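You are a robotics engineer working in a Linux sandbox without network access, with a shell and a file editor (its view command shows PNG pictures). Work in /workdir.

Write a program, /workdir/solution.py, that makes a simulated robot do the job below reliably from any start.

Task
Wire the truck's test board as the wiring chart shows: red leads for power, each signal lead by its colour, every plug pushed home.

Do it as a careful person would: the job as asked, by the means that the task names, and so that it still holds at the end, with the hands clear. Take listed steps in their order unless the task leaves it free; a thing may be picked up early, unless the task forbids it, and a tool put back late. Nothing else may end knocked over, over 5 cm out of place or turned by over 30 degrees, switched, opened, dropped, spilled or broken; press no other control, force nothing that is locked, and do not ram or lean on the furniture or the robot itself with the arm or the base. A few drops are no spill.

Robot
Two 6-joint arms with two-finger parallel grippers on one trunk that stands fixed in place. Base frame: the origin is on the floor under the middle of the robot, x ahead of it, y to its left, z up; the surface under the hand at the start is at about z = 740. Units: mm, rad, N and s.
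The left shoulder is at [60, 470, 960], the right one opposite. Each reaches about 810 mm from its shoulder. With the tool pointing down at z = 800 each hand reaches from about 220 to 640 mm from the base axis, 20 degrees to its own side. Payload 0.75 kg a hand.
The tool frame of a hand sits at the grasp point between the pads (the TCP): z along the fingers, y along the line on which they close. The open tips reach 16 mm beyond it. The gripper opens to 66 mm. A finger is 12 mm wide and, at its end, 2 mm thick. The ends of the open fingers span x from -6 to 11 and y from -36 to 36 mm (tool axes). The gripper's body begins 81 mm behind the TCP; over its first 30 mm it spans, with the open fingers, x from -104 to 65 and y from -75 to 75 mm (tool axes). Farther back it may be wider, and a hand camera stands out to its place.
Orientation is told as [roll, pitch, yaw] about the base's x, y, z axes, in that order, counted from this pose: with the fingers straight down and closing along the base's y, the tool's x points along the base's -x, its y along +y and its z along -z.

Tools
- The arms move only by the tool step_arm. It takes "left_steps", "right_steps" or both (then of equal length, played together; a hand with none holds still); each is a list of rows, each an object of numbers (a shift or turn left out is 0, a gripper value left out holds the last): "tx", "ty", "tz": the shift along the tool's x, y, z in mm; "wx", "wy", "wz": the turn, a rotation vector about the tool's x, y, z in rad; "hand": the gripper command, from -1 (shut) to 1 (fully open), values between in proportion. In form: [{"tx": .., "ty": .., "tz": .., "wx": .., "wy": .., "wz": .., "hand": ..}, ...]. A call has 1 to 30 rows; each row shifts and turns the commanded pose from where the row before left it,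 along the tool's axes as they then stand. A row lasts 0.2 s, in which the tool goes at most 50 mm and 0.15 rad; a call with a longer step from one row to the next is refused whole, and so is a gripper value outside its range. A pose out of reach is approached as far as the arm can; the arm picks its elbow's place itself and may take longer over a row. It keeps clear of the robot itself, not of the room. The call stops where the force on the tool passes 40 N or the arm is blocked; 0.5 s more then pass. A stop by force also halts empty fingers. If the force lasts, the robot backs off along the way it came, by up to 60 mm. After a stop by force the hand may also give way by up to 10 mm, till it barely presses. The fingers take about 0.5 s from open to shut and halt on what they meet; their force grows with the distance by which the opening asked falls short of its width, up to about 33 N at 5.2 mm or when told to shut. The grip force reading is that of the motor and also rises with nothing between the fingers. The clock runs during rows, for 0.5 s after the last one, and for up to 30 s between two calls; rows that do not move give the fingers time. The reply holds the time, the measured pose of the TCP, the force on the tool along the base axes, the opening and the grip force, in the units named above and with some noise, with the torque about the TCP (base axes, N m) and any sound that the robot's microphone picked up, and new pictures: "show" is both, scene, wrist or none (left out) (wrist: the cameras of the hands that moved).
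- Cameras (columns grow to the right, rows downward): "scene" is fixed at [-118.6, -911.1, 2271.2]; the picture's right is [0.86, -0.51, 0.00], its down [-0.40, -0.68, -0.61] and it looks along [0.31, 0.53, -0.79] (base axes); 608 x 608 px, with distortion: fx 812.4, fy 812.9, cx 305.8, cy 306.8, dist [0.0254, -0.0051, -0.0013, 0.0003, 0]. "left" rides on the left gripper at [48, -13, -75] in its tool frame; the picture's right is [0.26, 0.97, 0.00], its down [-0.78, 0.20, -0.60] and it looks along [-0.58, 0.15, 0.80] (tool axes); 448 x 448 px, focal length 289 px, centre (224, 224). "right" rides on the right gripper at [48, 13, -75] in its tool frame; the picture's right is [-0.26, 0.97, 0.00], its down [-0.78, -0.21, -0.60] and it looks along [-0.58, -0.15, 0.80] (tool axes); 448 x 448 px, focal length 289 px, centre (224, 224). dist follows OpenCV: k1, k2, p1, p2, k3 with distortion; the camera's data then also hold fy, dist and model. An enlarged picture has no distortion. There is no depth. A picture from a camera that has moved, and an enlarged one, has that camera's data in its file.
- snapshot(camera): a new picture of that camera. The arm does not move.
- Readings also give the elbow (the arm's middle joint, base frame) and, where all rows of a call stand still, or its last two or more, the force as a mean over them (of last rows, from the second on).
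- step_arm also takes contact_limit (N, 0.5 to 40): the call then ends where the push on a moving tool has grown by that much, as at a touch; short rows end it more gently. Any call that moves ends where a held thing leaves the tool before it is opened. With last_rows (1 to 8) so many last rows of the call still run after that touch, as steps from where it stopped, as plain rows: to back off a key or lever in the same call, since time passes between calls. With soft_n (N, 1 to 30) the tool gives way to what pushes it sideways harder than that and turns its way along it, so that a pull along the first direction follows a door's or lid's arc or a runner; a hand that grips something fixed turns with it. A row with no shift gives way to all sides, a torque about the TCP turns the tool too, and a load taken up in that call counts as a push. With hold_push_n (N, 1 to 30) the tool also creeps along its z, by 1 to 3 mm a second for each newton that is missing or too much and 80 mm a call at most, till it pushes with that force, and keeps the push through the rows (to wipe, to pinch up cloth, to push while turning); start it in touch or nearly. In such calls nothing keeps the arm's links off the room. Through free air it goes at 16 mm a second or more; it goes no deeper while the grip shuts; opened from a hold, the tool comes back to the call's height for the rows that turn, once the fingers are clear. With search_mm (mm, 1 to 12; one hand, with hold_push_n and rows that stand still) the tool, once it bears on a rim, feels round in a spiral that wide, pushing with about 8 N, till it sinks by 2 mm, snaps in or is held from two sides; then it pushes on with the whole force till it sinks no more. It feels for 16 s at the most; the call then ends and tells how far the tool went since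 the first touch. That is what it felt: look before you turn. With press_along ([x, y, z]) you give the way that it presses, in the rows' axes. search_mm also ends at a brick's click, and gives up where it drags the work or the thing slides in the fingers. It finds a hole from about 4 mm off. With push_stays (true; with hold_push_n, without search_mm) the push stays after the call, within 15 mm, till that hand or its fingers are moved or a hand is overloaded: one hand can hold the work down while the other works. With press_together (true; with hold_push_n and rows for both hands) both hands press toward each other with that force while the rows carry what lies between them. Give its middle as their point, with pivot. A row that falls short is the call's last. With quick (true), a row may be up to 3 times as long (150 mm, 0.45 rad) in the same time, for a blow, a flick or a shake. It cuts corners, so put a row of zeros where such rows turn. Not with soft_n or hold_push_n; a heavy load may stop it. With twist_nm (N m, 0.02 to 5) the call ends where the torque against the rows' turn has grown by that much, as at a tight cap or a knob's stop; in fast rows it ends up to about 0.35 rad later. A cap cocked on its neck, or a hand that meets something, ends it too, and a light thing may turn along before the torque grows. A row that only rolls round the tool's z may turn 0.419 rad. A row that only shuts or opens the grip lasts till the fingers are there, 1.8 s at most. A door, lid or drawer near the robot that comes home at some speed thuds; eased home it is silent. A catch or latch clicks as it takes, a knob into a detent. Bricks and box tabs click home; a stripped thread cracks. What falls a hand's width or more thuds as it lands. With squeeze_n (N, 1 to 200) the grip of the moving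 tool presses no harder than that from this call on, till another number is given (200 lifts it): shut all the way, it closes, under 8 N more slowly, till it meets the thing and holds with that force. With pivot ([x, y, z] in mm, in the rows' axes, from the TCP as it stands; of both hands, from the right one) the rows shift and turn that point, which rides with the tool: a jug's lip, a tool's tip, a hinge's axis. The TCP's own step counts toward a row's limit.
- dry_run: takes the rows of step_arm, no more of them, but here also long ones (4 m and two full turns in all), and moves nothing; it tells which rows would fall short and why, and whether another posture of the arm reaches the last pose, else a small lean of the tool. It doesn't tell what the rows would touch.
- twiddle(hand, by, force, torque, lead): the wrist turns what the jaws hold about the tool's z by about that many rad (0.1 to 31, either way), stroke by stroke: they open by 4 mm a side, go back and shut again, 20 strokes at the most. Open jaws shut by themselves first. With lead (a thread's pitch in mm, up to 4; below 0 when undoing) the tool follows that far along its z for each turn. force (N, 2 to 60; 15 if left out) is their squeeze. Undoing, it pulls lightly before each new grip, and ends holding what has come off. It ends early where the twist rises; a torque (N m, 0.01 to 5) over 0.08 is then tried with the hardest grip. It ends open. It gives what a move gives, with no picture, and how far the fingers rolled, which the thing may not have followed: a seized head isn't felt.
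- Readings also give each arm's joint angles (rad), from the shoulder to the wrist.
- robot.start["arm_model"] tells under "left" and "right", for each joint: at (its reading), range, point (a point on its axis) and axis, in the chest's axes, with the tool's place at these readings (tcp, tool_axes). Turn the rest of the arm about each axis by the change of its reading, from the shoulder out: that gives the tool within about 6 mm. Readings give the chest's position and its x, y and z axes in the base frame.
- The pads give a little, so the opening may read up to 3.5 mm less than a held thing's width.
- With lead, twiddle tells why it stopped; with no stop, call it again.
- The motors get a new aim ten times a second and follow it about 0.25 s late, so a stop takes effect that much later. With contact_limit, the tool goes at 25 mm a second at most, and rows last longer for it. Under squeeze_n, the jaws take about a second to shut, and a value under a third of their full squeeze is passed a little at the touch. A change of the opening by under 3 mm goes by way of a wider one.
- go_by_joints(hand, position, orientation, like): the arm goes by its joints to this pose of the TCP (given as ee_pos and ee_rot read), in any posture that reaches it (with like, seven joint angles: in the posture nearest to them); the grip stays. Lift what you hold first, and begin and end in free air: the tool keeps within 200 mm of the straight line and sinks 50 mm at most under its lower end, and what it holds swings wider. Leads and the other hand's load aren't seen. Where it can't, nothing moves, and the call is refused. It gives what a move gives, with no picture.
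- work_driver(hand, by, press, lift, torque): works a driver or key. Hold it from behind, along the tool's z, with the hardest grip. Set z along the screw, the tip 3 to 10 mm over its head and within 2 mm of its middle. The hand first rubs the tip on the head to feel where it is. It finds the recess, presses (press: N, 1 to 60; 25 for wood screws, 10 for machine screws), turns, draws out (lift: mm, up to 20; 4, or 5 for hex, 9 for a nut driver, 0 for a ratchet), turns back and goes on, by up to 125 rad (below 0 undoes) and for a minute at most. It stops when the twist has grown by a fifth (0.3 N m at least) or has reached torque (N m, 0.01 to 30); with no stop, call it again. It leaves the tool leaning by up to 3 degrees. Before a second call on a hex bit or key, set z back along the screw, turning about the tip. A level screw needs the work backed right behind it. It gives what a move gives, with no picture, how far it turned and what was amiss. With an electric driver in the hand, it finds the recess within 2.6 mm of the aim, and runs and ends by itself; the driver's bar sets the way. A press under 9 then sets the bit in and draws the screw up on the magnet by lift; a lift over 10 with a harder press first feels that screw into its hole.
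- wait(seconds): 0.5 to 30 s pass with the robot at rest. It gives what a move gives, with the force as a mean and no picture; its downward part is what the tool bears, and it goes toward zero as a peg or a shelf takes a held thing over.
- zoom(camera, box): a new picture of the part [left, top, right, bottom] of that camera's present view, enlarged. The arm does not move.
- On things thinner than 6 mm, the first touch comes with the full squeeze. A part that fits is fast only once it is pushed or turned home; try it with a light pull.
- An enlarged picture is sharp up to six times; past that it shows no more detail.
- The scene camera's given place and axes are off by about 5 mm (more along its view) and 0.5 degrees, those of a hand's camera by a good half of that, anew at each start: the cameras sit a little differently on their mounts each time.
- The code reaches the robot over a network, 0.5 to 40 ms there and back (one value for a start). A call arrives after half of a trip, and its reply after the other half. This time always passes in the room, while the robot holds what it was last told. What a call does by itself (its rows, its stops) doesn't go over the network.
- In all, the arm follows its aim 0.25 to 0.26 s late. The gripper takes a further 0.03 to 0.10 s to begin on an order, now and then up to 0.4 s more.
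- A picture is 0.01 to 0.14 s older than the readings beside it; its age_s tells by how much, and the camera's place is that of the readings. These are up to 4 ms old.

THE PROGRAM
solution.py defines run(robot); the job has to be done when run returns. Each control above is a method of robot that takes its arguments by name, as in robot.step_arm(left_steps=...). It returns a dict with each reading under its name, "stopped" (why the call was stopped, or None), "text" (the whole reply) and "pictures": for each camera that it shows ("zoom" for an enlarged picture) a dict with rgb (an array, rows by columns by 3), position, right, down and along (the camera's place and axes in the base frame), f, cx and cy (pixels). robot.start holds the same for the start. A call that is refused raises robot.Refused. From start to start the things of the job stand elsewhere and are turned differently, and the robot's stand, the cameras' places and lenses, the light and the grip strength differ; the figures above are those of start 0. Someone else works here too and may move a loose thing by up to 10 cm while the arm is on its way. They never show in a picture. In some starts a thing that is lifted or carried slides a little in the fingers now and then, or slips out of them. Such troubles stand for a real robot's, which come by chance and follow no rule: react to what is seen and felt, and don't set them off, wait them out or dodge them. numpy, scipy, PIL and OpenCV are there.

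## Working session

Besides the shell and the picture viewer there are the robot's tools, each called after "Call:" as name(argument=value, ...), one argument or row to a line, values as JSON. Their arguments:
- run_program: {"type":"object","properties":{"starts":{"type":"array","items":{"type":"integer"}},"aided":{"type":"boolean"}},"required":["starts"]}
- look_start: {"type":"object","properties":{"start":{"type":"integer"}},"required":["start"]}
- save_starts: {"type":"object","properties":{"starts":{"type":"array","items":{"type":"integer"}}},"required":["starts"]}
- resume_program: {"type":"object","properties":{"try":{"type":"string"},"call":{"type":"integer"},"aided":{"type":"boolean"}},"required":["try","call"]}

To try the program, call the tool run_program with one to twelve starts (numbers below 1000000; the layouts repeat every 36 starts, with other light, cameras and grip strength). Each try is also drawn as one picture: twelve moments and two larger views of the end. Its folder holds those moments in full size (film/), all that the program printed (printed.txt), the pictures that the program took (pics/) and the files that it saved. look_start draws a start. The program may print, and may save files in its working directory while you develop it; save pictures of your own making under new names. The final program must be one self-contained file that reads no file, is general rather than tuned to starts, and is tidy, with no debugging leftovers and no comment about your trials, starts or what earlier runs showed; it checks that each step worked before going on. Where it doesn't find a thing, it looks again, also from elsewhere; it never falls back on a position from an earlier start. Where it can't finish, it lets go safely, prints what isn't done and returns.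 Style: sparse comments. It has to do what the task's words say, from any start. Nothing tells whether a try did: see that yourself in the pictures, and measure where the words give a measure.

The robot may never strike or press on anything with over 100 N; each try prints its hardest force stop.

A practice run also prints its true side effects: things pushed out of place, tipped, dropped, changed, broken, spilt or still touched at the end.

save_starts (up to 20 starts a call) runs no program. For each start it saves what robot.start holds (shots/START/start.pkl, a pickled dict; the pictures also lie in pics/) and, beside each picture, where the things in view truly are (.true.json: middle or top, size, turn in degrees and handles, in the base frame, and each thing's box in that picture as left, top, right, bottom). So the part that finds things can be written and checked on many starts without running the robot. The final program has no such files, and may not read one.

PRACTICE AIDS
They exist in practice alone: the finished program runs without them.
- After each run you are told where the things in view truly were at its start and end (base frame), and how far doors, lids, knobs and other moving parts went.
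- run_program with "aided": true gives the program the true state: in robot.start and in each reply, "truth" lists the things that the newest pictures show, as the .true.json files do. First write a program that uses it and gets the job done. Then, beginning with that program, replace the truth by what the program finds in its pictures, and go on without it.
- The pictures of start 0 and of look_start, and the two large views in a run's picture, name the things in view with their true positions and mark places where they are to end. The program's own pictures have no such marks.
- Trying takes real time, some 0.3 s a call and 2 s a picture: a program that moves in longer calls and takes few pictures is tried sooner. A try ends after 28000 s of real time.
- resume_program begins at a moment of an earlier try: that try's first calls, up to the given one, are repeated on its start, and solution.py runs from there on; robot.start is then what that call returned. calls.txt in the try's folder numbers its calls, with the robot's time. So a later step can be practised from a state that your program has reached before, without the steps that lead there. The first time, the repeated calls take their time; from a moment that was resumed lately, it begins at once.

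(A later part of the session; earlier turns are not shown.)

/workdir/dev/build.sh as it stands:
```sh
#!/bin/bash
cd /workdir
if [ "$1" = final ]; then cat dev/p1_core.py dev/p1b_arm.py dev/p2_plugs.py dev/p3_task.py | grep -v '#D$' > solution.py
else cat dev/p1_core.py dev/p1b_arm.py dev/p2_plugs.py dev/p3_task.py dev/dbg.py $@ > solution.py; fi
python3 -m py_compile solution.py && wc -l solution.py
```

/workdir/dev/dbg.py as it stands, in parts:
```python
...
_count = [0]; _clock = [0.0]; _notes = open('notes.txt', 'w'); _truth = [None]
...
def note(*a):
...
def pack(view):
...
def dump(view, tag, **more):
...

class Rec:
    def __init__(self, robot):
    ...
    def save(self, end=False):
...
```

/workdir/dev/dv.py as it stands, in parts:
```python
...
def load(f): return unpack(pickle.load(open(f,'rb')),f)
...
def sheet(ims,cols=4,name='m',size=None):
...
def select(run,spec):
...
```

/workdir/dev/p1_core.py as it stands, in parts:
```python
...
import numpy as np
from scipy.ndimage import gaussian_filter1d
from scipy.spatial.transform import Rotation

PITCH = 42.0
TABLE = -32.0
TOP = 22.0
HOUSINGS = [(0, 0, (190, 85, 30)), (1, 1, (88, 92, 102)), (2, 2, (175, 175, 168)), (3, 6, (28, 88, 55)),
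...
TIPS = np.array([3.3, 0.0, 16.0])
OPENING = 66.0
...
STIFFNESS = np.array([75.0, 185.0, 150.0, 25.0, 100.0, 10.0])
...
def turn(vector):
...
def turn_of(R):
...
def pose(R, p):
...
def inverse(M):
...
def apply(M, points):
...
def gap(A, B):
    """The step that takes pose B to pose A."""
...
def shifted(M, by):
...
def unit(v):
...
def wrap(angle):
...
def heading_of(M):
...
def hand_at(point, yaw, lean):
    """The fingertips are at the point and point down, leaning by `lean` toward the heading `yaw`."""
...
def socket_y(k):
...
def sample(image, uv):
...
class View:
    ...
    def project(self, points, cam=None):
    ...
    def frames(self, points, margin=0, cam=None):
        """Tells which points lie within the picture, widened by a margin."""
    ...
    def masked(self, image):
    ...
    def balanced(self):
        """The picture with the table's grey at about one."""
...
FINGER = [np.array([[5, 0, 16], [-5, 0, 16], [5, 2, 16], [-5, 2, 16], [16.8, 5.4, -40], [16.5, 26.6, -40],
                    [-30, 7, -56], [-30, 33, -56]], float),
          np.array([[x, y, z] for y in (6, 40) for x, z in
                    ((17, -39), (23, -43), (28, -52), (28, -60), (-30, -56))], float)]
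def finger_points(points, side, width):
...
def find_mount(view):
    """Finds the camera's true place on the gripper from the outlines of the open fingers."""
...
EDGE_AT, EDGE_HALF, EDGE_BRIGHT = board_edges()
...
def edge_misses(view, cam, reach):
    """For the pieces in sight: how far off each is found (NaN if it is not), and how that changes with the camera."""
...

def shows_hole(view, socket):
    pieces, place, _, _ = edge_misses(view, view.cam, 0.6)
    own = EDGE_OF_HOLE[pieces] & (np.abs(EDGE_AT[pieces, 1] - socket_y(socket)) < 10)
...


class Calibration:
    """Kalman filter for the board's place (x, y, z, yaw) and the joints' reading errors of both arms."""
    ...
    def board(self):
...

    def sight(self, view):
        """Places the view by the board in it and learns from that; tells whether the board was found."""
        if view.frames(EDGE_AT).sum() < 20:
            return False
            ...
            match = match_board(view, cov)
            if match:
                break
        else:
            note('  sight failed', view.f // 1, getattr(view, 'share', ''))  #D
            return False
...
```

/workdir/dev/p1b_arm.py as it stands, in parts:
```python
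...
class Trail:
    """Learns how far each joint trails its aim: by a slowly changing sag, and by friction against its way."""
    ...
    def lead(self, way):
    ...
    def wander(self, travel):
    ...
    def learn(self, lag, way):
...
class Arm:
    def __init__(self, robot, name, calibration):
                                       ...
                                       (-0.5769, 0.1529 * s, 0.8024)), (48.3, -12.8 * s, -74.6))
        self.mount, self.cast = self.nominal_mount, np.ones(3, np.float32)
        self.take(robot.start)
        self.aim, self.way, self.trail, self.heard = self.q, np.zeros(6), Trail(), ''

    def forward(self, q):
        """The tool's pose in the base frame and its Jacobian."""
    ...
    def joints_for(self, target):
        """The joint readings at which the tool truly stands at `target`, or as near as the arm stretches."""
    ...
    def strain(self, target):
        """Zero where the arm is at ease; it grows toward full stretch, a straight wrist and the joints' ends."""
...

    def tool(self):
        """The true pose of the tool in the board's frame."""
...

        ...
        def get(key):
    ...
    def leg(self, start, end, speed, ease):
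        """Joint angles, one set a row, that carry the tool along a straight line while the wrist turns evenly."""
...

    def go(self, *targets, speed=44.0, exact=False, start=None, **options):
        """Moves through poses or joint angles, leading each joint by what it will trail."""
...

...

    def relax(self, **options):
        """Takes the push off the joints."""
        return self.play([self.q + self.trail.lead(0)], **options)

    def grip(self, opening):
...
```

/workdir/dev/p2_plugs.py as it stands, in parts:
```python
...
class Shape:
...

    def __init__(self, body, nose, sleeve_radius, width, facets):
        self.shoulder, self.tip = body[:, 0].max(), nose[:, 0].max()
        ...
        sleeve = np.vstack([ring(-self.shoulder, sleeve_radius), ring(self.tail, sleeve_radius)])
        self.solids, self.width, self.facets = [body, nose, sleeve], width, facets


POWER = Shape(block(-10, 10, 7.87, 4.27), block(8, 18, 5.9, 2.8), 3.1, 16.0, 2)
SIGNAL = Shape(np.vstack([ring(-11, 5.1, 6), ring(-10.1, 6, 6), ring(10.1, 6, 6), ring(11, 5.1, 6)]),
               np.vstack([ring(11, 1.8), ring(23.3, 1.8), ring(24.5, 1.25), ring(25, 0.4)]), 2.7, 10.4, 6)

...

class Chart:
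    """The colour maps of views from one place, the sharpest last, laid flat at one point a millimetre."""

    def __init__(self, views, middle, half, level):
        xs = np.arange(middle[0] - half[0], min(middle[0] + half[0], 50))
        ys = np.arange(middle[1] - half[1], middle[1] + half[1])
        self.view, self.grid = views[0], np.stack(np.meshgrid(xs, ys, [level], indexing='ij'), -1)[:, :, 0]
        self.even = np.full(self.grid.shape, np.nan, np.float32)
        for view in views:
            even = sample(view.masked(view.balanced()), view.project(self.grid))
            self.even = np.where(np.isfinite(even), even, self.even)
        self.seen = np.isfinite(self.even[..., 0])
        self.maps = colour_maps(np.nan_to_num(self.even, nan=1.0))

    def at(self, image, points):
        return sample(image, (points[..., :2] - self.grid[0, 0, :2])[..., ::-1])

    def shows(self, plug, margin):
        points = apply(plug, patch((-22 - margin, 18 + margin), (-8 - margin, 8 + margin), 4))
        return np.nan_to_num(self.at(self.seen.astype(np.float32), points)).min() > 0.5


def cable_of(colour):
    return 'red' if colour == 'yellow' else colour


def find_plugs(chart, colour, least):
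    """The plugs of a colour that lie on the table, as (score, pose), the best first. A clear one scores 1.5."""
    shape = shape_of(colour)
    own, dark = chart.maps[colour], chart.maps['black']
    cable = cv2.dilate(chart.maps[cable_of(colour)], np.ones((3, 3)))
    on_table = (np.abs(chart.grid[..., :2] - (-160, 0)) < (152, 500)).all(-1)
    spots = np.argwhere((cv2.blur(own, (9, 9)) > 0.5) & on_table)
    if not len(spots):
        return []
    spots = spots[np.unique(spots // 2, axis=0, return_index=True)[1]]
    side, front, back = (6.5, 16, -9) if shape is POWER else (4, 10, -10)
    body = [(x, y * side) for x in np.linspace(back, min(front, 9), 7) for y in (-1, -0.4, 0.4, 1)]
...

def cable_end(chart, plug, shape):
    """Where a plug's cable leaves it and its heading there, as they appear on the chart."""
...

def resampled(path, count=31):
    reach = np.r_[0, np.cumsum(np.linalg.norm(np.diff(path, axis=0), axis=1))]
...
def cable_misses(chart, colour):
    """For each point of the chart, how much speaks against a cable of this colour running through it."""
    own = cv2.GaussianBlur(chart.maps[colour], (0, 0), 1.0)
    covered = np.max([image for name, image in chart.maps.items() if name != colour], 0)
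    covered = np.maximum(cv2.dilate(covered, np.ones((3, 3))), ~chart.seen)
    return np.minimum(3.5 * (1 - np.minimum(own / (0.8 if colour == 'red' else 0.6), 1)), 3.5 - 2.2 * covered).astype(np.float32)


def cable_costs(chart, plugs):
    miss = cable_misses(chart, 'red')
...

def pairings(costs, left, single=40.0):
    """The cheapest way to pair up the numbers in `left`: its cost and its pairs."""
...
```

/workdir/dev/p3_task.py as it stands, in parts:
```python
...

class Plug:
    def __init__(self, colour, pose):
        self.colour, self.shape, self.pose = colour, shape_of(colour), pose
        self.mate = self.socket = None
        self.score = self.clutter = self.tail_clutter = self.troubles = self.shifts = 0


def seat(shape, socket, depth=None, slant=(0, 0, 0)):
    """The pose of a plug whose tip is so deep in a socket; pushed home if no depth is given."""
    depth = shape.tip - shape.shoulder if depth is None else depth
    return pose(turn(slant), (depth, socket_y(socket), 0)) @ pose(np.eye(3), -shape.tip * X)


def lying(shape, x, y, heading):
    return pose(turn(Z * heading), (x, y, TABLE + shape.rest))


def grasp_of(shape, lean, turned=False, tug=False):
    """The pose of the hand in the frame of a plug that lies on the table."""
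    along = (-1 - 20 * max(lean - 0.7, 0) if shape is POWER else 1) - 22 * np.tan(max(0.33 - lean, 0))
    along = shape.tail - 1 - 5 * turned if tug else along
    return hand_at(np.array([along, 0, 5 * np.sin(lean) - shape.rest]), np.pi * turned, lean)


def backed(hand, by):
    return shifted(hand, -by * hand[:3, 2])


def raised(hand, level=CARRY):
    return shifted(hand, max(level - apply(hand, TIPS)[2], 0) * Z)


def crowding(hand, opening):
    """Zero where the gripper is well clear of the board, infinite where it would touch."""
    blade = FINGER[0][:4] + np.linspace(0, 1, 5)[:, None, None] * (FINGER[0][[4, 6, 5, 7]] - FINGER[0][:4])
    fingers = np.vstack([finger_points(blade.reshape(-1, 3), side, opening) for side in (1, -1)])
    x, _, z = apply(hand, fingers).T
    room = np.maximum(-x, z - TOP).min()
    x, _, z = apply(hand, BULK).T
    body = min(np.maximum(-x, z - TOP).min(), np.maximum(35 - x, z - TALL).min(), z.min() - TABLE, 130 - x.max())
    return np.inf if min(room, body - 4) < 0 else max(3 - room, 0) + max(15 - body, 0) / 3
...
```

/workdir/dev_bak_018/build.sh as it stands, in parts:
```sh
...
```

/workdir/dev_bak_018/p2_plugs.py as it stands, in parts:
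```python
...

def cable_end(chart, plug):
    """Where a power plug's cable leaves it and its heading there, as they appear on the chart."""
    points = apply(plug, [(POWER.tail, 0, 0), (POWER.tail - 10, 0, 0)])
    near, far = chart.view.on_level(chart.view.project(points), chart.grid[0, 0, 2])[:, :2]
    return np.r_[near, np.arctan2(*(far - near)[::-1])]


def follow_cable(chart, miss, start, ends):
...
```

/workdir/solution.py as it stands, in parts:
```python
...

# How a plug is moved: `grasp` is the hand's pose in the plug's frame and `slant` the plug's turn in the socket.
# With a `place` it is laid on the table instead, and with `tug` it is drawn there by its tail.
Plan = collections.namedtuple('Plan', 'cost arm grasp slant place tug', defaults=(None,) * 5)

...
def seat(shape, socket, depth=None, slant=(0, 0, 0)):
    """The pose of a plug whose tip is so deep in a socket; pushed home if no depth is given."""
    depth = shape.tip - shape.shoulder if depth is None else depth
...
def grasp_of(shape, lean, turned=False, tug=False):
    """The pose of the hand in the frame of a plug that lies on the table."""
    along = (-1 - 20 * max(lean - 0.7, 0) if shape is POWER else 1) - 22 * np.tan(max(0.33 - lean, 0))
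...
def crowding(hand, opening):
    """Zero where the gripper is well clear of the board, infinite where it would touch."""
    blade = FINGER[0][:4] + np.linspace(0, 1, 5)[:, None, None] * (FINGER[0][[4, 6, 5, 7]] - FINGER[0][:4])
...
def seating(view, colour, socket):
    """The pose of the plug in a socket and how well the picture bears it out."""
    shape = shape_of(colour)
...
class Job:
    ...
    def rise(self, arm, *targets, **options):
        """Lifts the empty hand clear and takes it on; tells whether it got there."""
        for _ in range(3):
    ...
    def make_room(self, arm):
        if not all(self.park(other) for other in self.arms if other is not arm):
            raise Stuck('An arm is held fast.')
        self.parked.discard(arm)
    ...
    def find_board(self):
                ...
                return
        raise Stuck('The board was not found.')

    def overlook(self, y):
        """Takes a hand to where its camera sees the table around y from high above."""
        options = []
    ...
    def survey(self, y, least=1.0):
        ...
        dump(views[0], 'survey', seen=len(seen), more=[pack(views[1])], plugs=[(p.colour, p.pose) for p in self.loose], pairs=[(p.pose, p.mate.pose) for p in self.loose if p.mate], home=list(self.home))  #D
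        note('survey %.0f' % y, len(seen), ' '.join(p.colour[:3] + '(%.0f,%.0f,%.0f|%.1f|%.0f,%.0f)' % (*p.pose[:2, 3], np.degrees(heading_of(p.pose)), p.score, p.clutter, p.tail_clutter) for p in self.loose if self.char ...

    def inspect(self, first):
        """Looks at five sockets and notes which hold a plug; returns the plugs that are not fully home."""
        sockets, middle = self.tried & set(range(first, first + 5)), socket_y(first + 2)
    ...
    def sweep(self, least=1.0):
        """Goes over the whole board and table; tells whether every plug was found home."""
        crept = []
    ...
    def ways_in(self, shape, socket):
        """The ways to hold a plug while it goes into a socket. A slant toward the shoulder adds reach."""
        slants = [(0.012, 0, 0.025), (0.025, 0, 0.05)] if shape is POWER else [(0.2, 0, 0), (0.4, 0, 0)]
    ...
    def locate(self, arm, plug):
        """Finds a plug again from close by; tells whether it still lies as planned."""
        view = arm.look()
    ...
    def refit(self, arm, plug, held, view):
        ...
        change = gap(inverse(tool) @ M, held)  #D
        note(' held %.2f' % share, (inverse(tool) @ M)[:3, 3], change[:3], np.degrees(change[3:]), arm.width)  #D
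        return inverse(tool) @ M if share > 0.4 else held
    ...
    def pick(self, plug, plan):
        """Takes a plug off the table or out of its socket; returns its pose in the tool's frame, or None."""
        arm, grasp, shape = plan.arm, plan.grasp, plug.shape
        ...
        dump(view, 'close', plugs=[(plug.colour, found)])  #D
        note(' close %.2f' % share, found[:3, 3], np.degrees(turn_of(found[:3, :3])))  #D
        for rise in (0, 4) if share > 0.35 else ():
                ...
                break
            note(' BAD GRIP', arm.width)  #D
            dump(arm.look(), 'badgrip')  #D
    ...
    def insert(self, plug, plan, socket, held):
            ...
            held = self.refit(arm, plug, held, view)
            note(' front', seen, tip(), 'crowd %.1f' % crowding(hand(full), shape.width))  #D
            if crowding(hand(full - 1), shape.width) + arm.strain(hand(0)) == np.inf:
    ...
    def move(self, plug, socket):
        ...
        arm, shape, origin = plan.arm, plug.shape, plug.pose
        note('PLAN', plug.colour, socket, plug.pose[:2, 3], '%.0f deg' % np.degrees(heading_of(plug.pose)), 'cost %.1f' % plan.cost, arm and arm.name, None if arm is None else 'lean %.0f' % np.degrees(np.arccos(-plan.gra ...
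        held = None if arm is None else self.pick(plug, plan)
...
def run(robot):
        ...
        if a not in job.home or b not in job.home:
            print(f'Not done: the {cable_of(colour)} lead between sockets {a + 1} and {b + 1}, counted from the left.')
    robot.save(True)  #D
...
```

View /workdir/out/m.png

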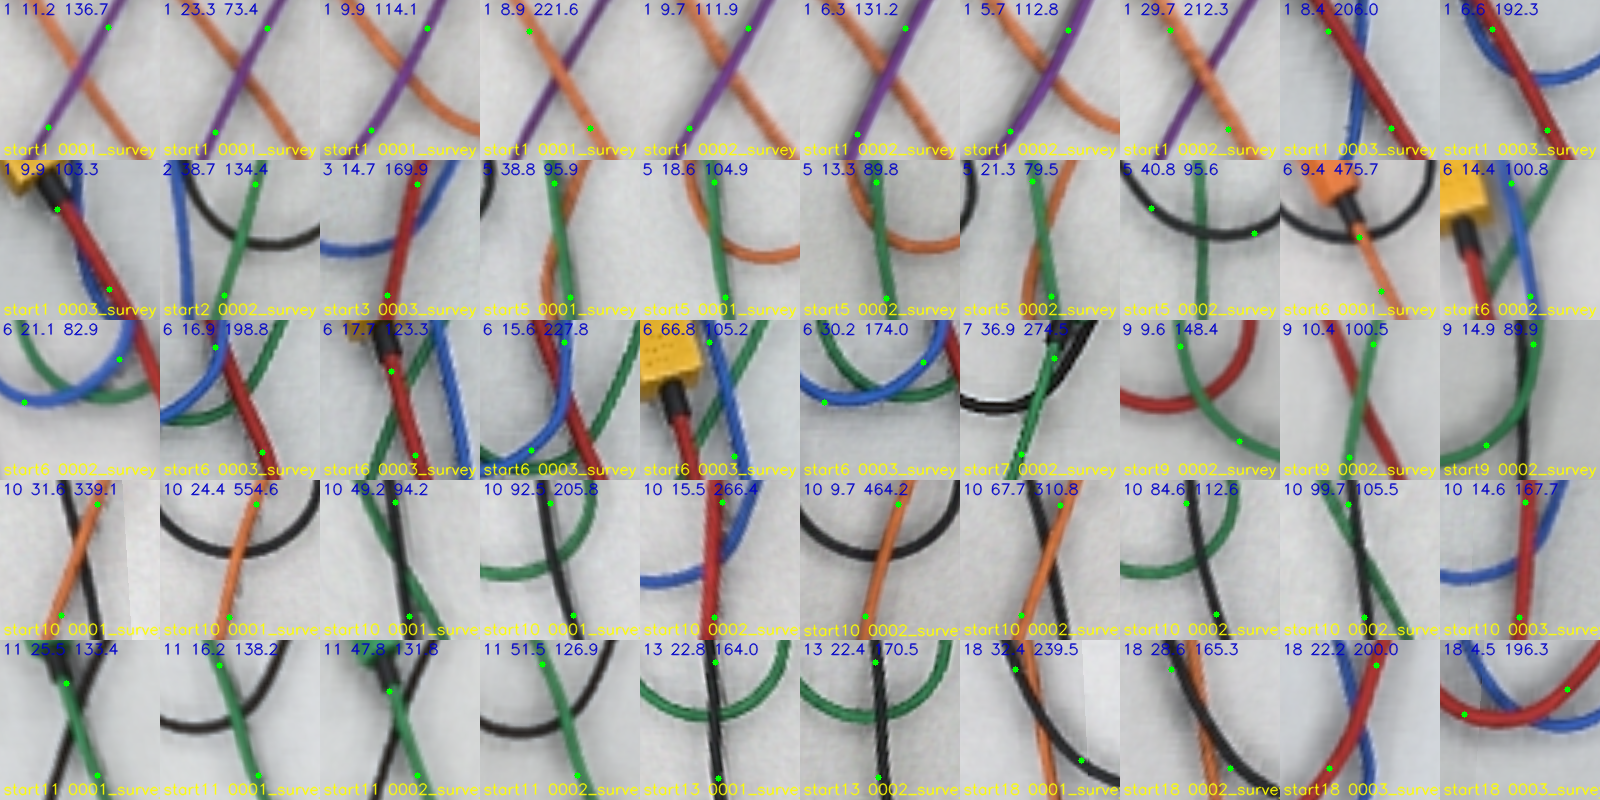

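```bash
cd /workdir; cat > dev/r4.py <<'E'
import sys; sys.path.insert(0,'/workdir/dev')
from dv import *
ims=[]
for s in (2,4,7,9):
    fs=select('18:%d'%s,'survey'); 
    g=np.stack(np.meshgrid(np.arange(30,-230,-1.),np.arange(470,-470,-1.),[TABLE+2],indexing='ij'),-1)[:,:,0]
    im=np.zeros(g.shape,np.float32)
    for f in fs:
        for w in load(f).all:
            e=sample(w.masked(w.balanced()*215),w.project(g)); ok=np.isfinite(e[...,0])&(np.abs(g[...,1]-w.cam[1,3])<230); im[ok]=e[ok]
    im=np.clip(im,0,255).astype(np.uint8)
    for x in (-100,-125,-150,-175): im[30-x,::4]=(0,0,255)
    ims.append(im)
sheet(ims,2,size=900)
E
python3 dev/r4.py; python3 - <<'E'
import pickle,numpy as np
s=pickle.load(open('/workdir/shots/0/start.pkl','rb'))
m=s['arm_model']['left']; p=np.array(m['point']); print(np.linalg.norm(np.diff([p[1],p[3],p[5],m['tcp']],axis=0),axis=1), m['range'])
import json
for n in (0,7,18):
    t=json.load(open('/workdir/shots/%d/pics/000_scene.true.json'%n))['things']
    print(n,[ (x['name'],x.get('centre')) for x in t if 'plug' not in x['name'] and 'lead' not in x['name']][:4], sum('plug' in x['name'] for x in t), sorted({x['name'] for x in t})[:30])
E
```

```text
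[305.92301319 299.88037615 199.72375923] [[-3.05433, 3.05433], [-1.81514, 1.22173], [0.0, 0.0], [0.03491, 3.10669], [-3.05433, 3.05433], [-1.8326, 2.19911], [-3.05433, 3.05433]]
0 [] 10 ['black signal lead', 'power plug', 'red power lead']
7 [] 10 ['black signal lead', 'power plug', 'red power lead']
18 [] 10 ['black signal lead', 'black signal plug', 'power plug', 'red power lead']
```

View /workdir/out/m.png

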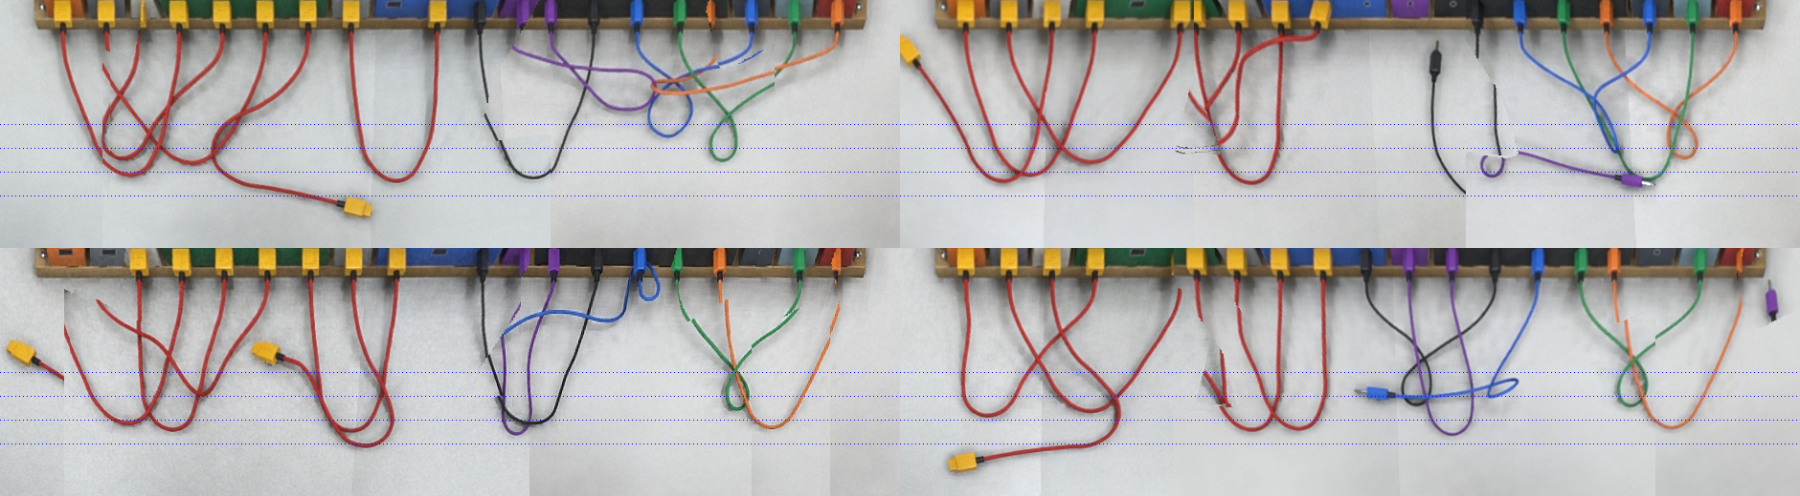

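```bash
cd /workdir; python3 - <<'E'
s=open('dev/p2_plugs.py').read()
a=s.index("class Chart:"); b=s.index("def cable_of(")
s=s[:a]+'''class Chart:
    """Pictures laid flat on a level, at one point a millimetre, and their colour maps."""

    def __init__(self, middle, half, level):
        xs, ys = (np.arange(m - h, m + h) for m, h in zip(middle, half))
        self.grid = np.stack(np.meshgrid(xs, ys, [level], indexing='ij'), -1)[:, :, 0]
        self.even, self.eyes = np.full((2,) + self.grid.shape, np.nan, np.float32)
        self.off_centre = np.full(self.grid.shape[:2], np.inf)

    def enter(self, *views):
        """Takes over what the views show near their middle, and farther out where nothing better is charted."""
        for view in views:
            even = sample(view.masked(view.balanced()), view.project(self.grid))
            off = np.abs(self.grid[..., 1] - view.cam[1, 3])
            new = np.isfinite(even[..., 0]) & (off <= np.maximum(self.off_centre, 200))
            self.even[new], self.eyes[new], self.off_centre[new] = even[new], view.cam[:3, 3], off[new]
        self.seen = np.isfinite(self.even[..., 0])
        self.maps = colour_maps(np.nan_to_num(self.even, nan=1.0))
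        return self

    def outdate(self, low, high):
        self.off_centre[(self.grid[..., 1] > low) & (self.grid[..., 1] < high)] = np.inf

    def at(self, image, points):
        return sample(image, (points[..., :2] - self.grid[0, 0, :2])[..., ::-1])

    def share(self, colour, points):
        return np.nan_to_num(self.at(self.maps[colour], points))

    def charted(self, points):
        """Where points above the chart's level appear on it."""
        eyes = self.at(self.eyes, points)
        shift = (points - eyes) * (self.grid[0, 0, 2] - points[:, 2:]) / (points - eyes)[:, 2:]
        return (points + np.nan_to_num(shift))[:, :2]


'''+s[b:]
s=s.replace('''    on_table = (np.abs(chart.grid[..., :2] - (-160, 0)) < (152, 500)).all(-1)
    spots = np.argwhere((cv2.blur(own, (9, 9)) > 0.5) & on_table)
''','''    spots = np.argwhere((cv2.blur(own, (9, 9)) > 0.5) & on_table(chart.grid, 10 if colour == 'black' else -5))
''')
s=s.replace('''def cable_of(''','''def on_table(points, margin):
    x, y = points[..., 0], points[..., 1]
    return (x < -8) & (x > TABLE_FRONT + margin) & (np.abs(y) < TABLE_SIDE - margin)


def cable_of(''')
a=s.index("def cable_end("); b=s.index("def resampled(")
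s=s[:a]+'''def cable_end(chart, plug):
    """Where a plug's cable leaves it and its heading there, as they appear on the chart."""
    near, far = chart.charted(apply(plug.pose, np.array([0, -10])[:, None] * X + plug.shape.tail * X))
    return np.r_[near, np.arctan2(*(far - near)[::-1])]


'''+s[b:]
s=s.replace("def resampled(path, count=31):","def resampled(path, count):")
a=s.index("def cable_costs("); b=s.index("def pairings(")
s=s[:a]+s[b:]
s=s.replace('''    own = cv2.GaussianBlur(chart.maps[colour], (0, 0), 1.0)
''','''    own = np.minimum(cv2.GaussianBlur(chart.maps[colour], (0, 0), 1.0) / (0.8 if colour == 'red' else 0.6), 1)
''').replace("3.5 * (1 - np.minimum(own / (0.8 if colour == 'red' else 0.6), 1))","3.5 * (1 - own)")
s+='''

class Plug:
    def __init__(self, colour, pose):
        self.colour, self.shape, self.pose = colour, shape_of(colour), pose
        self.mate = self.socket = None
        self.score = self.clutter = 0


class Lead:
    """A lead as charted. `path` runs a millimetre a step from its first plug, which is the plugged one if any."""

    def __init__(self, plugs, cost, path):
        if plugs[-1].socket is not None and len(plugs) == 2:
            plugs, path = plugs[::-1], path[::-1]
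        self.plugs, self.cost, self.colour, self.shape = plugs, cost, plugs[0].colour, plugs[0].shape
        self.loose = [plug for plug in plugs if plug.socket is None]
        self.socket, self.riders = plugs[0].socket, set()
        self.path = gaussian_filter1d(resampled(path, int(LEAD) + 1), 2, axis=0, mode='nearest')
        self.line, self.along = self.path, unit(np.gradient(self.path, axis=0))
        self.colours = [cable_of(self.colour)] * len(self.path)
        xs = np.arange(self.shape.tail, self.shape.shoulder + 4)
        for plug in self.loose:
            self.line = np.vstack([self.line, apply(plug.pose, xs[:, None] * X)[:, :2]])
            self.colours += [self.colour if x > -self.shape.shoulder else 'black' for x in xs]

    def unbroken(self, chart, k, near):
        """How even the cable looks around a point, along the stretch that `near` marks."""
        steps = np.flatnonzero(near[:len(self.path)] & (np.abs(np.arange(len(self.path)) - k) < 12))
        along = self.along[steps, None]
        points = self.path[steps, None] + along[..., ::-1] * [1, -1] * np.array([-0.7, 0, 0.7])[:, None]
        change = chart.at(chart.even, points + 0.8 * along) - chart.at(chart.even, points - 0.8 * along)
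        return -np.log(np.nansum(change ** 2) + 0.01)

    def lies_on(self, chart, other):
        """Above zero if this lead lies on the other where they cross, below zero if it lies under it."""
        apart = np.linalg.norm(self.line[:, None] - other.line, axis=2)
        nearest, votes = apart.min(1), 0.0
        for i in np.flatnonzero((nearest < 0.8) & (nearest == minimum_filter1d(nearest, 25))):
            j = apart[i].argmin()
            if self.colours[i] != other.colours[j]:
                spot = self.line[max(i - 1, 0):i + 2]
                votes += np.mean(chart.share(self.colours[i], spot) - chart.share(other.colours[j], spot))
            else:
                votes += np.tanh(self.unbroken(chart, i, nearest < 3) - other.unbroken(chart, j, apart.min(0) < 3))
        return votes


def find_leads(chart, plugs):
    """Joins plugs of one colour into leads, by the run of the cables and by what was known before."""
    miss, ends = cable_misses(chart, cable_of(plugs[0].colour)), np.array([cable_end(chart, plug) for plug in plugs])
    runs = [follow_cable(chart, miss, end, ends) for end in ends]
    traced = np.array([[cost for cost, _ in row] for row in runs])
    costs = np.minimum(traced, 90)
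    costs = 0.7 * np.minimum(costs, costs.T) + 0.3 * np.maximum(costs, costs.T)
    for (i, a), (j, b) in itertools.permutations(enumerate(plugs), 2):
        along, across, _ = apply(inverse(a.pose), b.pose[:3, 3])
        loose = (a.socket is None) + (b.socket is None)
        abreast = loose == 2 and abs(along) < 8 and 34 < abs(across) < 50 and a.pose[:3, 0] @ b.pose[:3, 0] > 0.96
        costs[i, j] -= 25 * (a.mate is b or a.shape is SIGNAL) + 10 * abreast
        costs[i, j] += 100 * (not loose or np.hypot(along, across) > LEAD + 50)
    leads, single = [], set(range(len(plugs)))
    for i, j in pairings(costs, range(len(plugs)))[1]:
        i, j = (i, j) if traced[i, j] < traced[j, i] else (j, i)
        plugs[i].mate, plugs[j].mate = plugs[j], plugs[i]
        leads.append(Lead([plugs[i], plugs[j]], *runs[i][j]))
        single -= {i, j}
    return leads + [Lead([plugs[i]], *runs[i][i]) for i in single]
'''
open('dev/p2_plugs.py','w').write(s)

s=open('dev/p1_core.py').read()
s=s.replace("from scipy.ndimage import gaussian_filter1d","from scipy.ndimage import gaussian_filter1d, minimum_filter1d")
s=s.replace("TABLE = -32.0\n","TABLE, TABLE_FRONT, TABLE_SIDE = -32.0, -325.0, 510.0\n")
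s=s.replace('''def shows_hole(view, socket):
    pieces, place, _, _ = edge_misses(view, view.cam, 0.6)''','''def shows_hole(view, cam, socket):
    pieces, place, _, _ = edge_misses(view, cam, 0.6)''')
s=s.replace('''    def sight(self, view):
        """Places the view by the board in it and learns from that; tells whether the board was found."""
        if view.frames(EDGE_AT).sum() < 20:''','''    def sight(self, view, socket=None):
        """Places the view by the board in it and learns from that; tells whether the board (and socket) was found."""
        if view.frames(EDGE_AT).sum() < 12:''')
s=s.replace('''            if match:
                break''','''            if match and (socket is None or shows_hole(view, match[0], socket)):
                break''')
s=s.replace("getattr(view, 'share', ''))  #D","getattr(view, 'share', ''), 'nohole' if match else '')  #D")
open('dev/p1_core.py','w').write(s)

s=open('dev/p1b_arm.py').read()
s=s.replace('''        self.aim, self.way, self.trail, self.heard = self.q, np.zeros(6), Trail(), \'\'
''','''        self.aim, self.lag, self.way, self.trail, self.heard = self.q, np.zeros(6), np.zeros(6), Trail(), \'\'
''')
a=s.index("    def go(self"); b=s.index("    def relax(")
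s=s[:a]+'''    def go(self, *targets, speed=44.0, exact=False, again=False, **options):
        """Moves through poses or joint angles, leading each joint by what it will trail.

        An exact move eases out and teaches the arm its lag; made again, it allows for the very lag it had before.
        """
        qs, before = [self.q], self.q
        ease = [step / speed for step in (22, 11, 5, 3.5, 3, 2) if step < speed] if exact else [0.5, 0.2]
        for k, target in enumerate(targets):
            end = target if target.ndim == 1 else self.joints_for(target)
            qs.extend(self.leg(qs[-1], end, speed, ease if k == len(targets) - 1 else []))
        extra = (self.lag - self.trail.lead(self.way)) * again
        anchor, self.way, aims = qs[0].copy(), np.zeros(6), []
        for q in qs[1:]:
            moves = np.abs(q - anchor) > 6e-4
            self.way[moves], anchor[moves] = np.sign(q - anchor)[moves], q[moves]
            aims.append(q + self.trail.lead(self.way) + extra)
        done = self.play(aims, **options)
        self.moves.append((exact and done, before, qs[-1], self.aim, self.q, self.way.copy(), self.trail.state.copy()))  #D
        self.trail.wander(np.abs(self.q - before).max())
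        if done and exact:
            self.lag = self.aim - self.q
            self.trail.learn(self.lag, self.way)
        return done

    def press(self, target, point, force):
        """Goes on from an exact move and aims past the target, so that the soft joints give this force at a point."""
        q = self.joints_for(target)
        M, J = self.forward(q)
        force = self.calibration.board()[:3, :3] @ force
        torques = J.T @ np.r_[force, np.cross(M[:3, :3] @ point, force)] / 1000
        aim = q + self.lag + torques / STIFFNESS
        return self.play([(self.aim + aim) / 2, aim])

'''+s[b:]
s=s.replace("        self.mount, self.cast = self.nominal_mount, np.ones(3, np.float32)\n","        self.mount, self.cast, self.bias = self.nominal_mount, np.ones(3, np.float32), np.zeros(3)\n")
open('dev/p1b_arm.py','w').write(s)
E
cat > dev/r5.py <<'E'
"""table edges in the first sweeps"""
import sys; sys.path.insert(0,'/workdir/dev')
from dv import *
for s in (1,2,3,4,5,6,7,9,10,11,13,18):
    ch=Chart((-170,0),(200,560),TABLE)
    for f in select('18:%d'%s,'survey')[:4]: ch.enter(*load(f).all)
    g=ch.even.mean(2); xs=ch.grid[:,0,0]; ys=ch.grid[0,:,1]; out=[]
    for lo,hi in ((-400,-200),(200,400)):
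        p=np.nanmedian(g[:70,(ys>lo)&(ys<hi)],axis=1); out.append(xs[np.nanargmax(np.nan_to_num(np.diff(p)))])
    for part in (ys<-470,ys>470):
        p=np.nanmedian(g[100:280,part],axis=0); out.append(ys[part][np.argmax(np.abs(np.nan_to_num(np.diff(p))))])
    print(s,out)
E
python3 dev/r5.py 2>/dev/null | sed 's/np.float64//g'
```

```text
1 [(-330.0), (-333.0), (-521.0), (518.0)]
2 [(-330.0), (-330.0), (-518.0), (518.0)]
3 [(-330.0), (-330.0), (-520.0), (518.0)]
4 [(-330.0), (-330.0), (-519.0), (518.0)]
5 [(-327.0), (-329.0), (-520.0), (518.0)]
6 [(-331.0), (-330.0), (-518.0), (518.0)]
7 [(-330.0), (-330.0), (-519.0), (518.0)]
9 [(-330.0), (-329.0), (-519.0), (518.0)]
10 [(-330.0), (-330.0), (-520.0), (518.0)]
11 [(-330.0), (-330.0), (-520.0), (518.0)]
13 [(-330.0), (-329.0), (-520.0), (517.0)]
18 [(-335.0), (-319.0), (-519.0), (518.0)]
```

```bash
cd /workdir; python3 - <<'E'
s=open('dev/p1_core.py').read()
s=s.replace("-32.0, -325.0, 510.0","-32.0, -330.0, 519.0").replace("from scipy.spatial.transform","from scipy.spatial import ConvexHull\nfrom scipy.spatial.transform")
open('dev/p1_core.py','w').write(s)
s=open('dev/p2_plugs.py').read()
s=s.replace("        self.off_centre = np.full(self.grid.shape[:2], np.inf)\n","")
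s=s.replace("and farther out where nothing better is charted.","and farther out where nothing is charted.")
s=s.replace('''            off = np.abs(self.grid[..., 1] - view.cam[1, 3])
            new = np.isfinite(even[..., 0]) & (off <= np.maximum(self.off_centre, 200))
            self.even[new], self.eyes[new], self.off_centre[new] = even[new], view.cam[:3, 3], off[new]
''','''            central = np.abs(self.grid[..., 1] - view.cam[1, 3]) < 210
            new = np.isfinite(even[..., 0]) & (central | np.isnan(self.even[..., 0]))
            self.even[new], self.eyes[new] = even[new], view.cam[:3, 3]
''')
s=s.replace('''    def outdate(self, low, high):
        self.off_centre[(self.grid[..., 1] > low) & (self.grid[..., 1] < high)] = np.inf
''','''    def erase(self, low, high):
        self.even[(self.grid[..., 1] > low) & (self.grid[..., 1] < high)] = np.nan
''')
s=s.replace('''        self.maps = colour_maps(np.nan_to_num(self.even, nan=1.0))
        return self
''','''        self.maps = colour_maps(np.nan_to_num(self.even, nan=1.0))
        self.maps['anything'] = np.max(list(self.maps.values()), 0) * on_table(self.grid, 3)
        return self
''') if False else s
s=s.replace('''    def charted(self, points):''','''    def taken(self, points):
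        """How much of anything lies on the table at the points."""
        return np.max([self.share(colour, points) for colour in self.maps], 0) * on_table(points, 3)

    def near(self, points, radius):
        """Marks what lies within a radius of any of the points."""
        mask = np.zeros(self.seen.shape, np.uint8)
        for row, column in (points - self.grid[0, 0, :2]).astype(int).tolist():
            cv2.circle(mask, (column, row), radius, 1, -1)
        return mask > 0

    def room(self, mask, points):
        """The least distance from each set of points to what the mask marks."""
        distance = cv2.distanceTransform(np.uint8(~mask), cv2.DIST_L2, 3)
        return np.nan_to_num(self.at(distance, points), nan=0.0).min(-1)

    def charted(self, points):''')
s=s.replace("on_table(chart.grid, 10 if colour == 'black' else -5))","on_table(chart.grid, 12 if colour == 'black' else 0))")
open('dev/p2_plugs.py','w').write(s)
E
cat > dev/p3_task.py <<'E'


# ---------------------------------------------------------------- planning

WIRING = [('yellow', 0, 3), ('yellow', 1, 5), ('yellow', 2, 4), ('yellow', 6, 8), ('yellow', 7, 9),
          ('black', 10, 13), ('purple', 11, 12), ('blue', 14, 17), ('green', 15, 18), ('orange', 16, 19)]
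COLOUR_AT = {k: colour for colour, *sockets in WIRING for k in sockets}
PARTNER = {k: a + b - k for _, a, b in WIRING for k in (a, b)}
LEANS = np.radians(np.arange(5, 51, 5))
TALL = 75.0
HOVER = 50.0
CARRY = 35.0
BULK = np.array([(x, y, z) for x in (-104, -60, -20, 20, 65) for y in (-75, -38, 0, 38, 75) for z in (-81, -111)])

# How a plug goes in: `grasp` is the hand's pose in the plug's frame and `slant` the plug's turn in the socket.
Plan = collections.namedtuple('Plan', 'cost arm grasp slant', defaults=(None,) * 3)
# How a cable is pinched: at a step of its path, the hand turned by `yaw` and the plugs lying toward `heading`.
Pinch = collections.namedtuple('Pinch', 'cost arm step yaw heading')
# A lead to plug in: the first plug and its socket, the leads to be moved before and the area to be kept clear.
Goal = collections.namedtuple('Goal', 'cost lead plug socket movers area')


def seat(shape, socket, depth=None, slant=(0, 0, 0)):
    """The pose of a plug whose tip is so deep in a socket; pushed home if no depth is given."""
    depth = shape.tip - shape.shoulder if depth is None else depth
    return pose(turn(slant), (depth, socket_y(socket), 0)) @ pose(np.eye(3), -shape.tip * X)


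def lying(shape, x, y, heading):
    return pose(turn(Z * heading), (x, y, TABLE + shape.rest))


def grasp_of(shape, lean):
    """The pose of the hand in the frame of a plug that lies on the table."""
    along = (-1 - 20 * max(lean - 0.7, 0) if shape is POWER else 1) - 22 * np.tan(max(0.33 - lean, 0))
    return hand_at(np.array([along, 0, 5 * np.sin(lean) - shape.rest]), 0, lean)


def upright(place, height, yaw):
    return hand_at(np.r_[place, TABLE + height], yaw, 0)


def backed(hand, by):
    return shifted(hand, -by * hand[:3, 2])


def raised(hand, level=CARRY):
    return shifted(hand, max(level - apply(hand, TIPS)[2], 0) * Z)


def crowding(hand, opening):
    """Zero where the gripper is well clear of the board, infinite where it would touch."""
    blade = FINGER[0][:4] + np.linspace(0, 1, 5)[:, None, None] * (FINGER[0][[4, 6, 5, 7]] - FINGER[0][:4])
    fingers = np.vstack([finger_points(blade.reshape(-1, 3), side, opening) for side in (1, -1)])
    x, _, z = apply(hand, fingers).T
    room = np.maximum(-x, z - TOP).min()
    x, _, z = apply(hand, BULK).T
    body = min(np.maximum(-x, z - TOP).min(), np.maximum(35 - x, z - TALL).min(), z.min() - TABLE, 130 - x.max())
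    return np.inf if min(room, body - 4) < 0 else max(3 - room, 0) + max(15 - body, 0) / 3


def awkwardness(arm, hand, opening):
    """Grows as a pose nears the arm's limits, the board or the robot's trunk."""
    cost = arm.strain(hand)
    if cost < np.inf:
        from_trunk = np.linalg.norm(apply(arm.calibration.board() @ hand, BULK)[:, :2], axis=1).min()
        cost += crowding(hand, opening) + max(130 - from_trunk, 0) ** 2 / 50
    return cost


def alike(A, B):
    return np.linalg.norm((A - B)[:2, 3]) < 12 and abs(wrap(heading_of(A) - heading_of(B))) < 0.5


def loop_of(socket):
    """The outline of the lead that will hang from a socket."""
    middle, half = socket_y((socket + PARTNER[socket]) / 2), abs(socket - PARTNER[socket]) * PITCH / 2
    t = np.linspace(-1, 1, 11)
    return np.c_[(0.42 * half - 172) * (1 - np.abs(t) ** 3), middle + half * t]


def within(points, outline, margin):
    """Tells whether any of a set of points lies within a margin of the outline's hull."""
    sides = ConvexHull(outline).equations
    return (points @ sides[:, :2].T + sides[:, 2]).max(-1).min(-1) < margin


def beside(xs, ys):
    """Points on both sides of the x axis."""
    return np.vstack([patch(xs, ys, 1), patch(xs, ys, 1) * [1, -1, 1]])


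def clutter_at(chart, plug):
    """How much lies beside a plug or, worse, on it."""
    side = plug.shape.width / 2
    top, middle = (apply(plug.pose, beside(xs, (0.5, side - 2.7))) for xs in ((-6, 16), (-5, 7)))
    cover = sum(chart.share(colour, middle if colour == 'black' else top).mean()
                for colour in chart.maps if colour != plug.colour)
    return 15 * chart.taken(apply(plug.pose, beside((-9, 9), (side + 3, side + 9)))).mean() + 50 * cover


def seating(view, colour, socket):
    """The pose of the plug in a socket and how well the picture bears it out."""
    shape = shape_of(colour)
    starts = [shifted(seat(shape, socket), -out * X) for out in np.arange(0, shape.tip - shape.shoulder + 1, 4)]
    fits = [fit_plug(view, colour, start, (3, 0.7, 0.5, 0.05, 0.06, 0.1), (1.6, 1.0, 0.7, 0.5)) for start in starts]
    M, share = max(fits, key=lambda fit: fit[1] + 0.01 * fit[0][0, 3])
    note('  seat', socket, '%.2f' % share, gap(M, starts[0]) * [1, 1, 1, 57, 57, 57])  #D
    return M, share


def carriage(lead, pinch, spot):
    """The hand's poses that lift a pinched lead till its plugs hang free, and those that lay it down on a spot.

    It comes down on an arc that keeps the cable taut, so that the plugs tip over and lie straight.
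    """
    start, toward = lead.path[pinch.step], lead.path[[0, -1]].mean(0) - lead.path[pinch.step]
    leg = LEAD - pinch.step if lead.socket is not None else min(max(pinch.step, LEAD - pinch.step), 175) - 12
    reach, yaw = leg + 44, pinch.yaw + wrap(spot[2] - pinch.heading)
    ahead = np.array([np.cos(spot[2]), np.sin(spot[2])])
    end = spot[:2] - (leg + 19) * ahead
    top = np.minimum(start + 0.55 * toward, (-125, np.inf))
    up = [upright(start, 10, pinch.yaw), upright(start + 0.25 * (top - start), 0.55 * reach + 15, pinch.yaw),
          upright(top, reach + 28, pinch.yaw)]
    arc = [(end + (1.3 * reach - 32) * (1 - np.cos(angle)) * ahead, reach * np.sin(angle))
           for angle in np.radians([74, 62, 48, 32, 16, 0])]
    arc = [(arc[0][0], reach + 28)] + arc[:-1] + [(end, 3.5)]
    return up, [upright(place, height, yaw) for place, height in arc]


class Planner:
    """Knows what lies where and chooses what to do next."""

    def __init__(self, arms):
        self.arms, self.chart = arms, Chart((-170, 0), (210, 540), TABLE + 5)
        self.home, self.loose, self.leads, self.ways = {}, [], [], {}
        self.attempts, self.refusals = np.zeros((0, 2)), []
        self.idle = self.restless = 0

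    def take_stock(self):
        """Finds the loose plugs on the chart, the leads that they belong to and which of those lies on which."""
        before, self.loose, self.leads = self.loose, [], []
        for colour in MIXES:
            wanted = sum(COLOUR_AT[k] == colour and k not in self.home for k in COLOUR_AT)
            plugs = []
            for score, M in find_plugs(self.chart, colour, 0.75)[:wanted] if wanted else ():
                known = [plug for plug in before if plug.colour == colour and alike(plug.pose, M) and plug not in plugs]
                plug = known[0] if known else Plug(colour, M)
                plug.pose, plug.score = M, score
                plug.clutter = clutter_at(self.chart, plug)
                plugs.append(plug)
            self.loose += plugs
            plugs += [plug for k, plug in self.home.items() if plug.colour == colour and PARTNER[k] not in self.home]
            self.leads += find_leads(self.chart, plugs) if plugs else []
        for a, b in itertools.combinations(self.leads, 2):
            votes = a.lies_on(self.chart, b)
            if votes:
                (b if votes > 0 else a).riders.add(a if votes > 0 else b)

    def attempt(self, place):
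        self.attempts = np.vstack([self.attempts, place])

    def attempts_at(self, points, radius):
        """How often the fingers have gone for something here that still lies here."""
        return np.sum(np.linalg.norm(self.attempts[:, None] - points, axis=2).min(1, initial=np.inf) < radius)

    def ways_in(self, socket):
        """The ways to hold a plug while it goes into a socket. A slant toward the shoulder adds reach."""
        shape = shape_of(COLOUR_AT[socket])
        slants = [(0.012, 0, 0.025), (0.025, 0, 0.05)] if shape is POWER else [(0.2, 0, 0), (0.4, 0, 0)]
        ways = []
        for arm, lean in itertools.product(self.arms, LEANS):
            grasp, options = grasp_of(shape, lean), []
            for extra, slant in zip((0, 1.5, 3), -arm.side * np.array([(0, 0, 0)] + slants)):
                hand = seat(shape, socket, slant=slant) @ grasp
                cost = 2 * arm.strain(hand) + crowding(hand, shape.width) + arm.strain(raised(shifted(hand, -35 * X)))
                options.append(Plan(cost + extra + ((lean - 0.52) / 0.3) ** 2, arm, grasp, slant))
            ways.append(min(options, key=lambda way: way.cost))
        ways.sort(key=lambda way: way.cost)
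        return [way._replace(cost=way.cost - ways[0].cost) for way in ways if way.cost < np.inf]

    def plan(self, plug, socket):
        if socket not in self.ways:
            self.ways[socket] = self.ways_in(socket)
        best = Plan(np.inf)
        for way in self.ways[socket]:
            if way.cost < best.cost:
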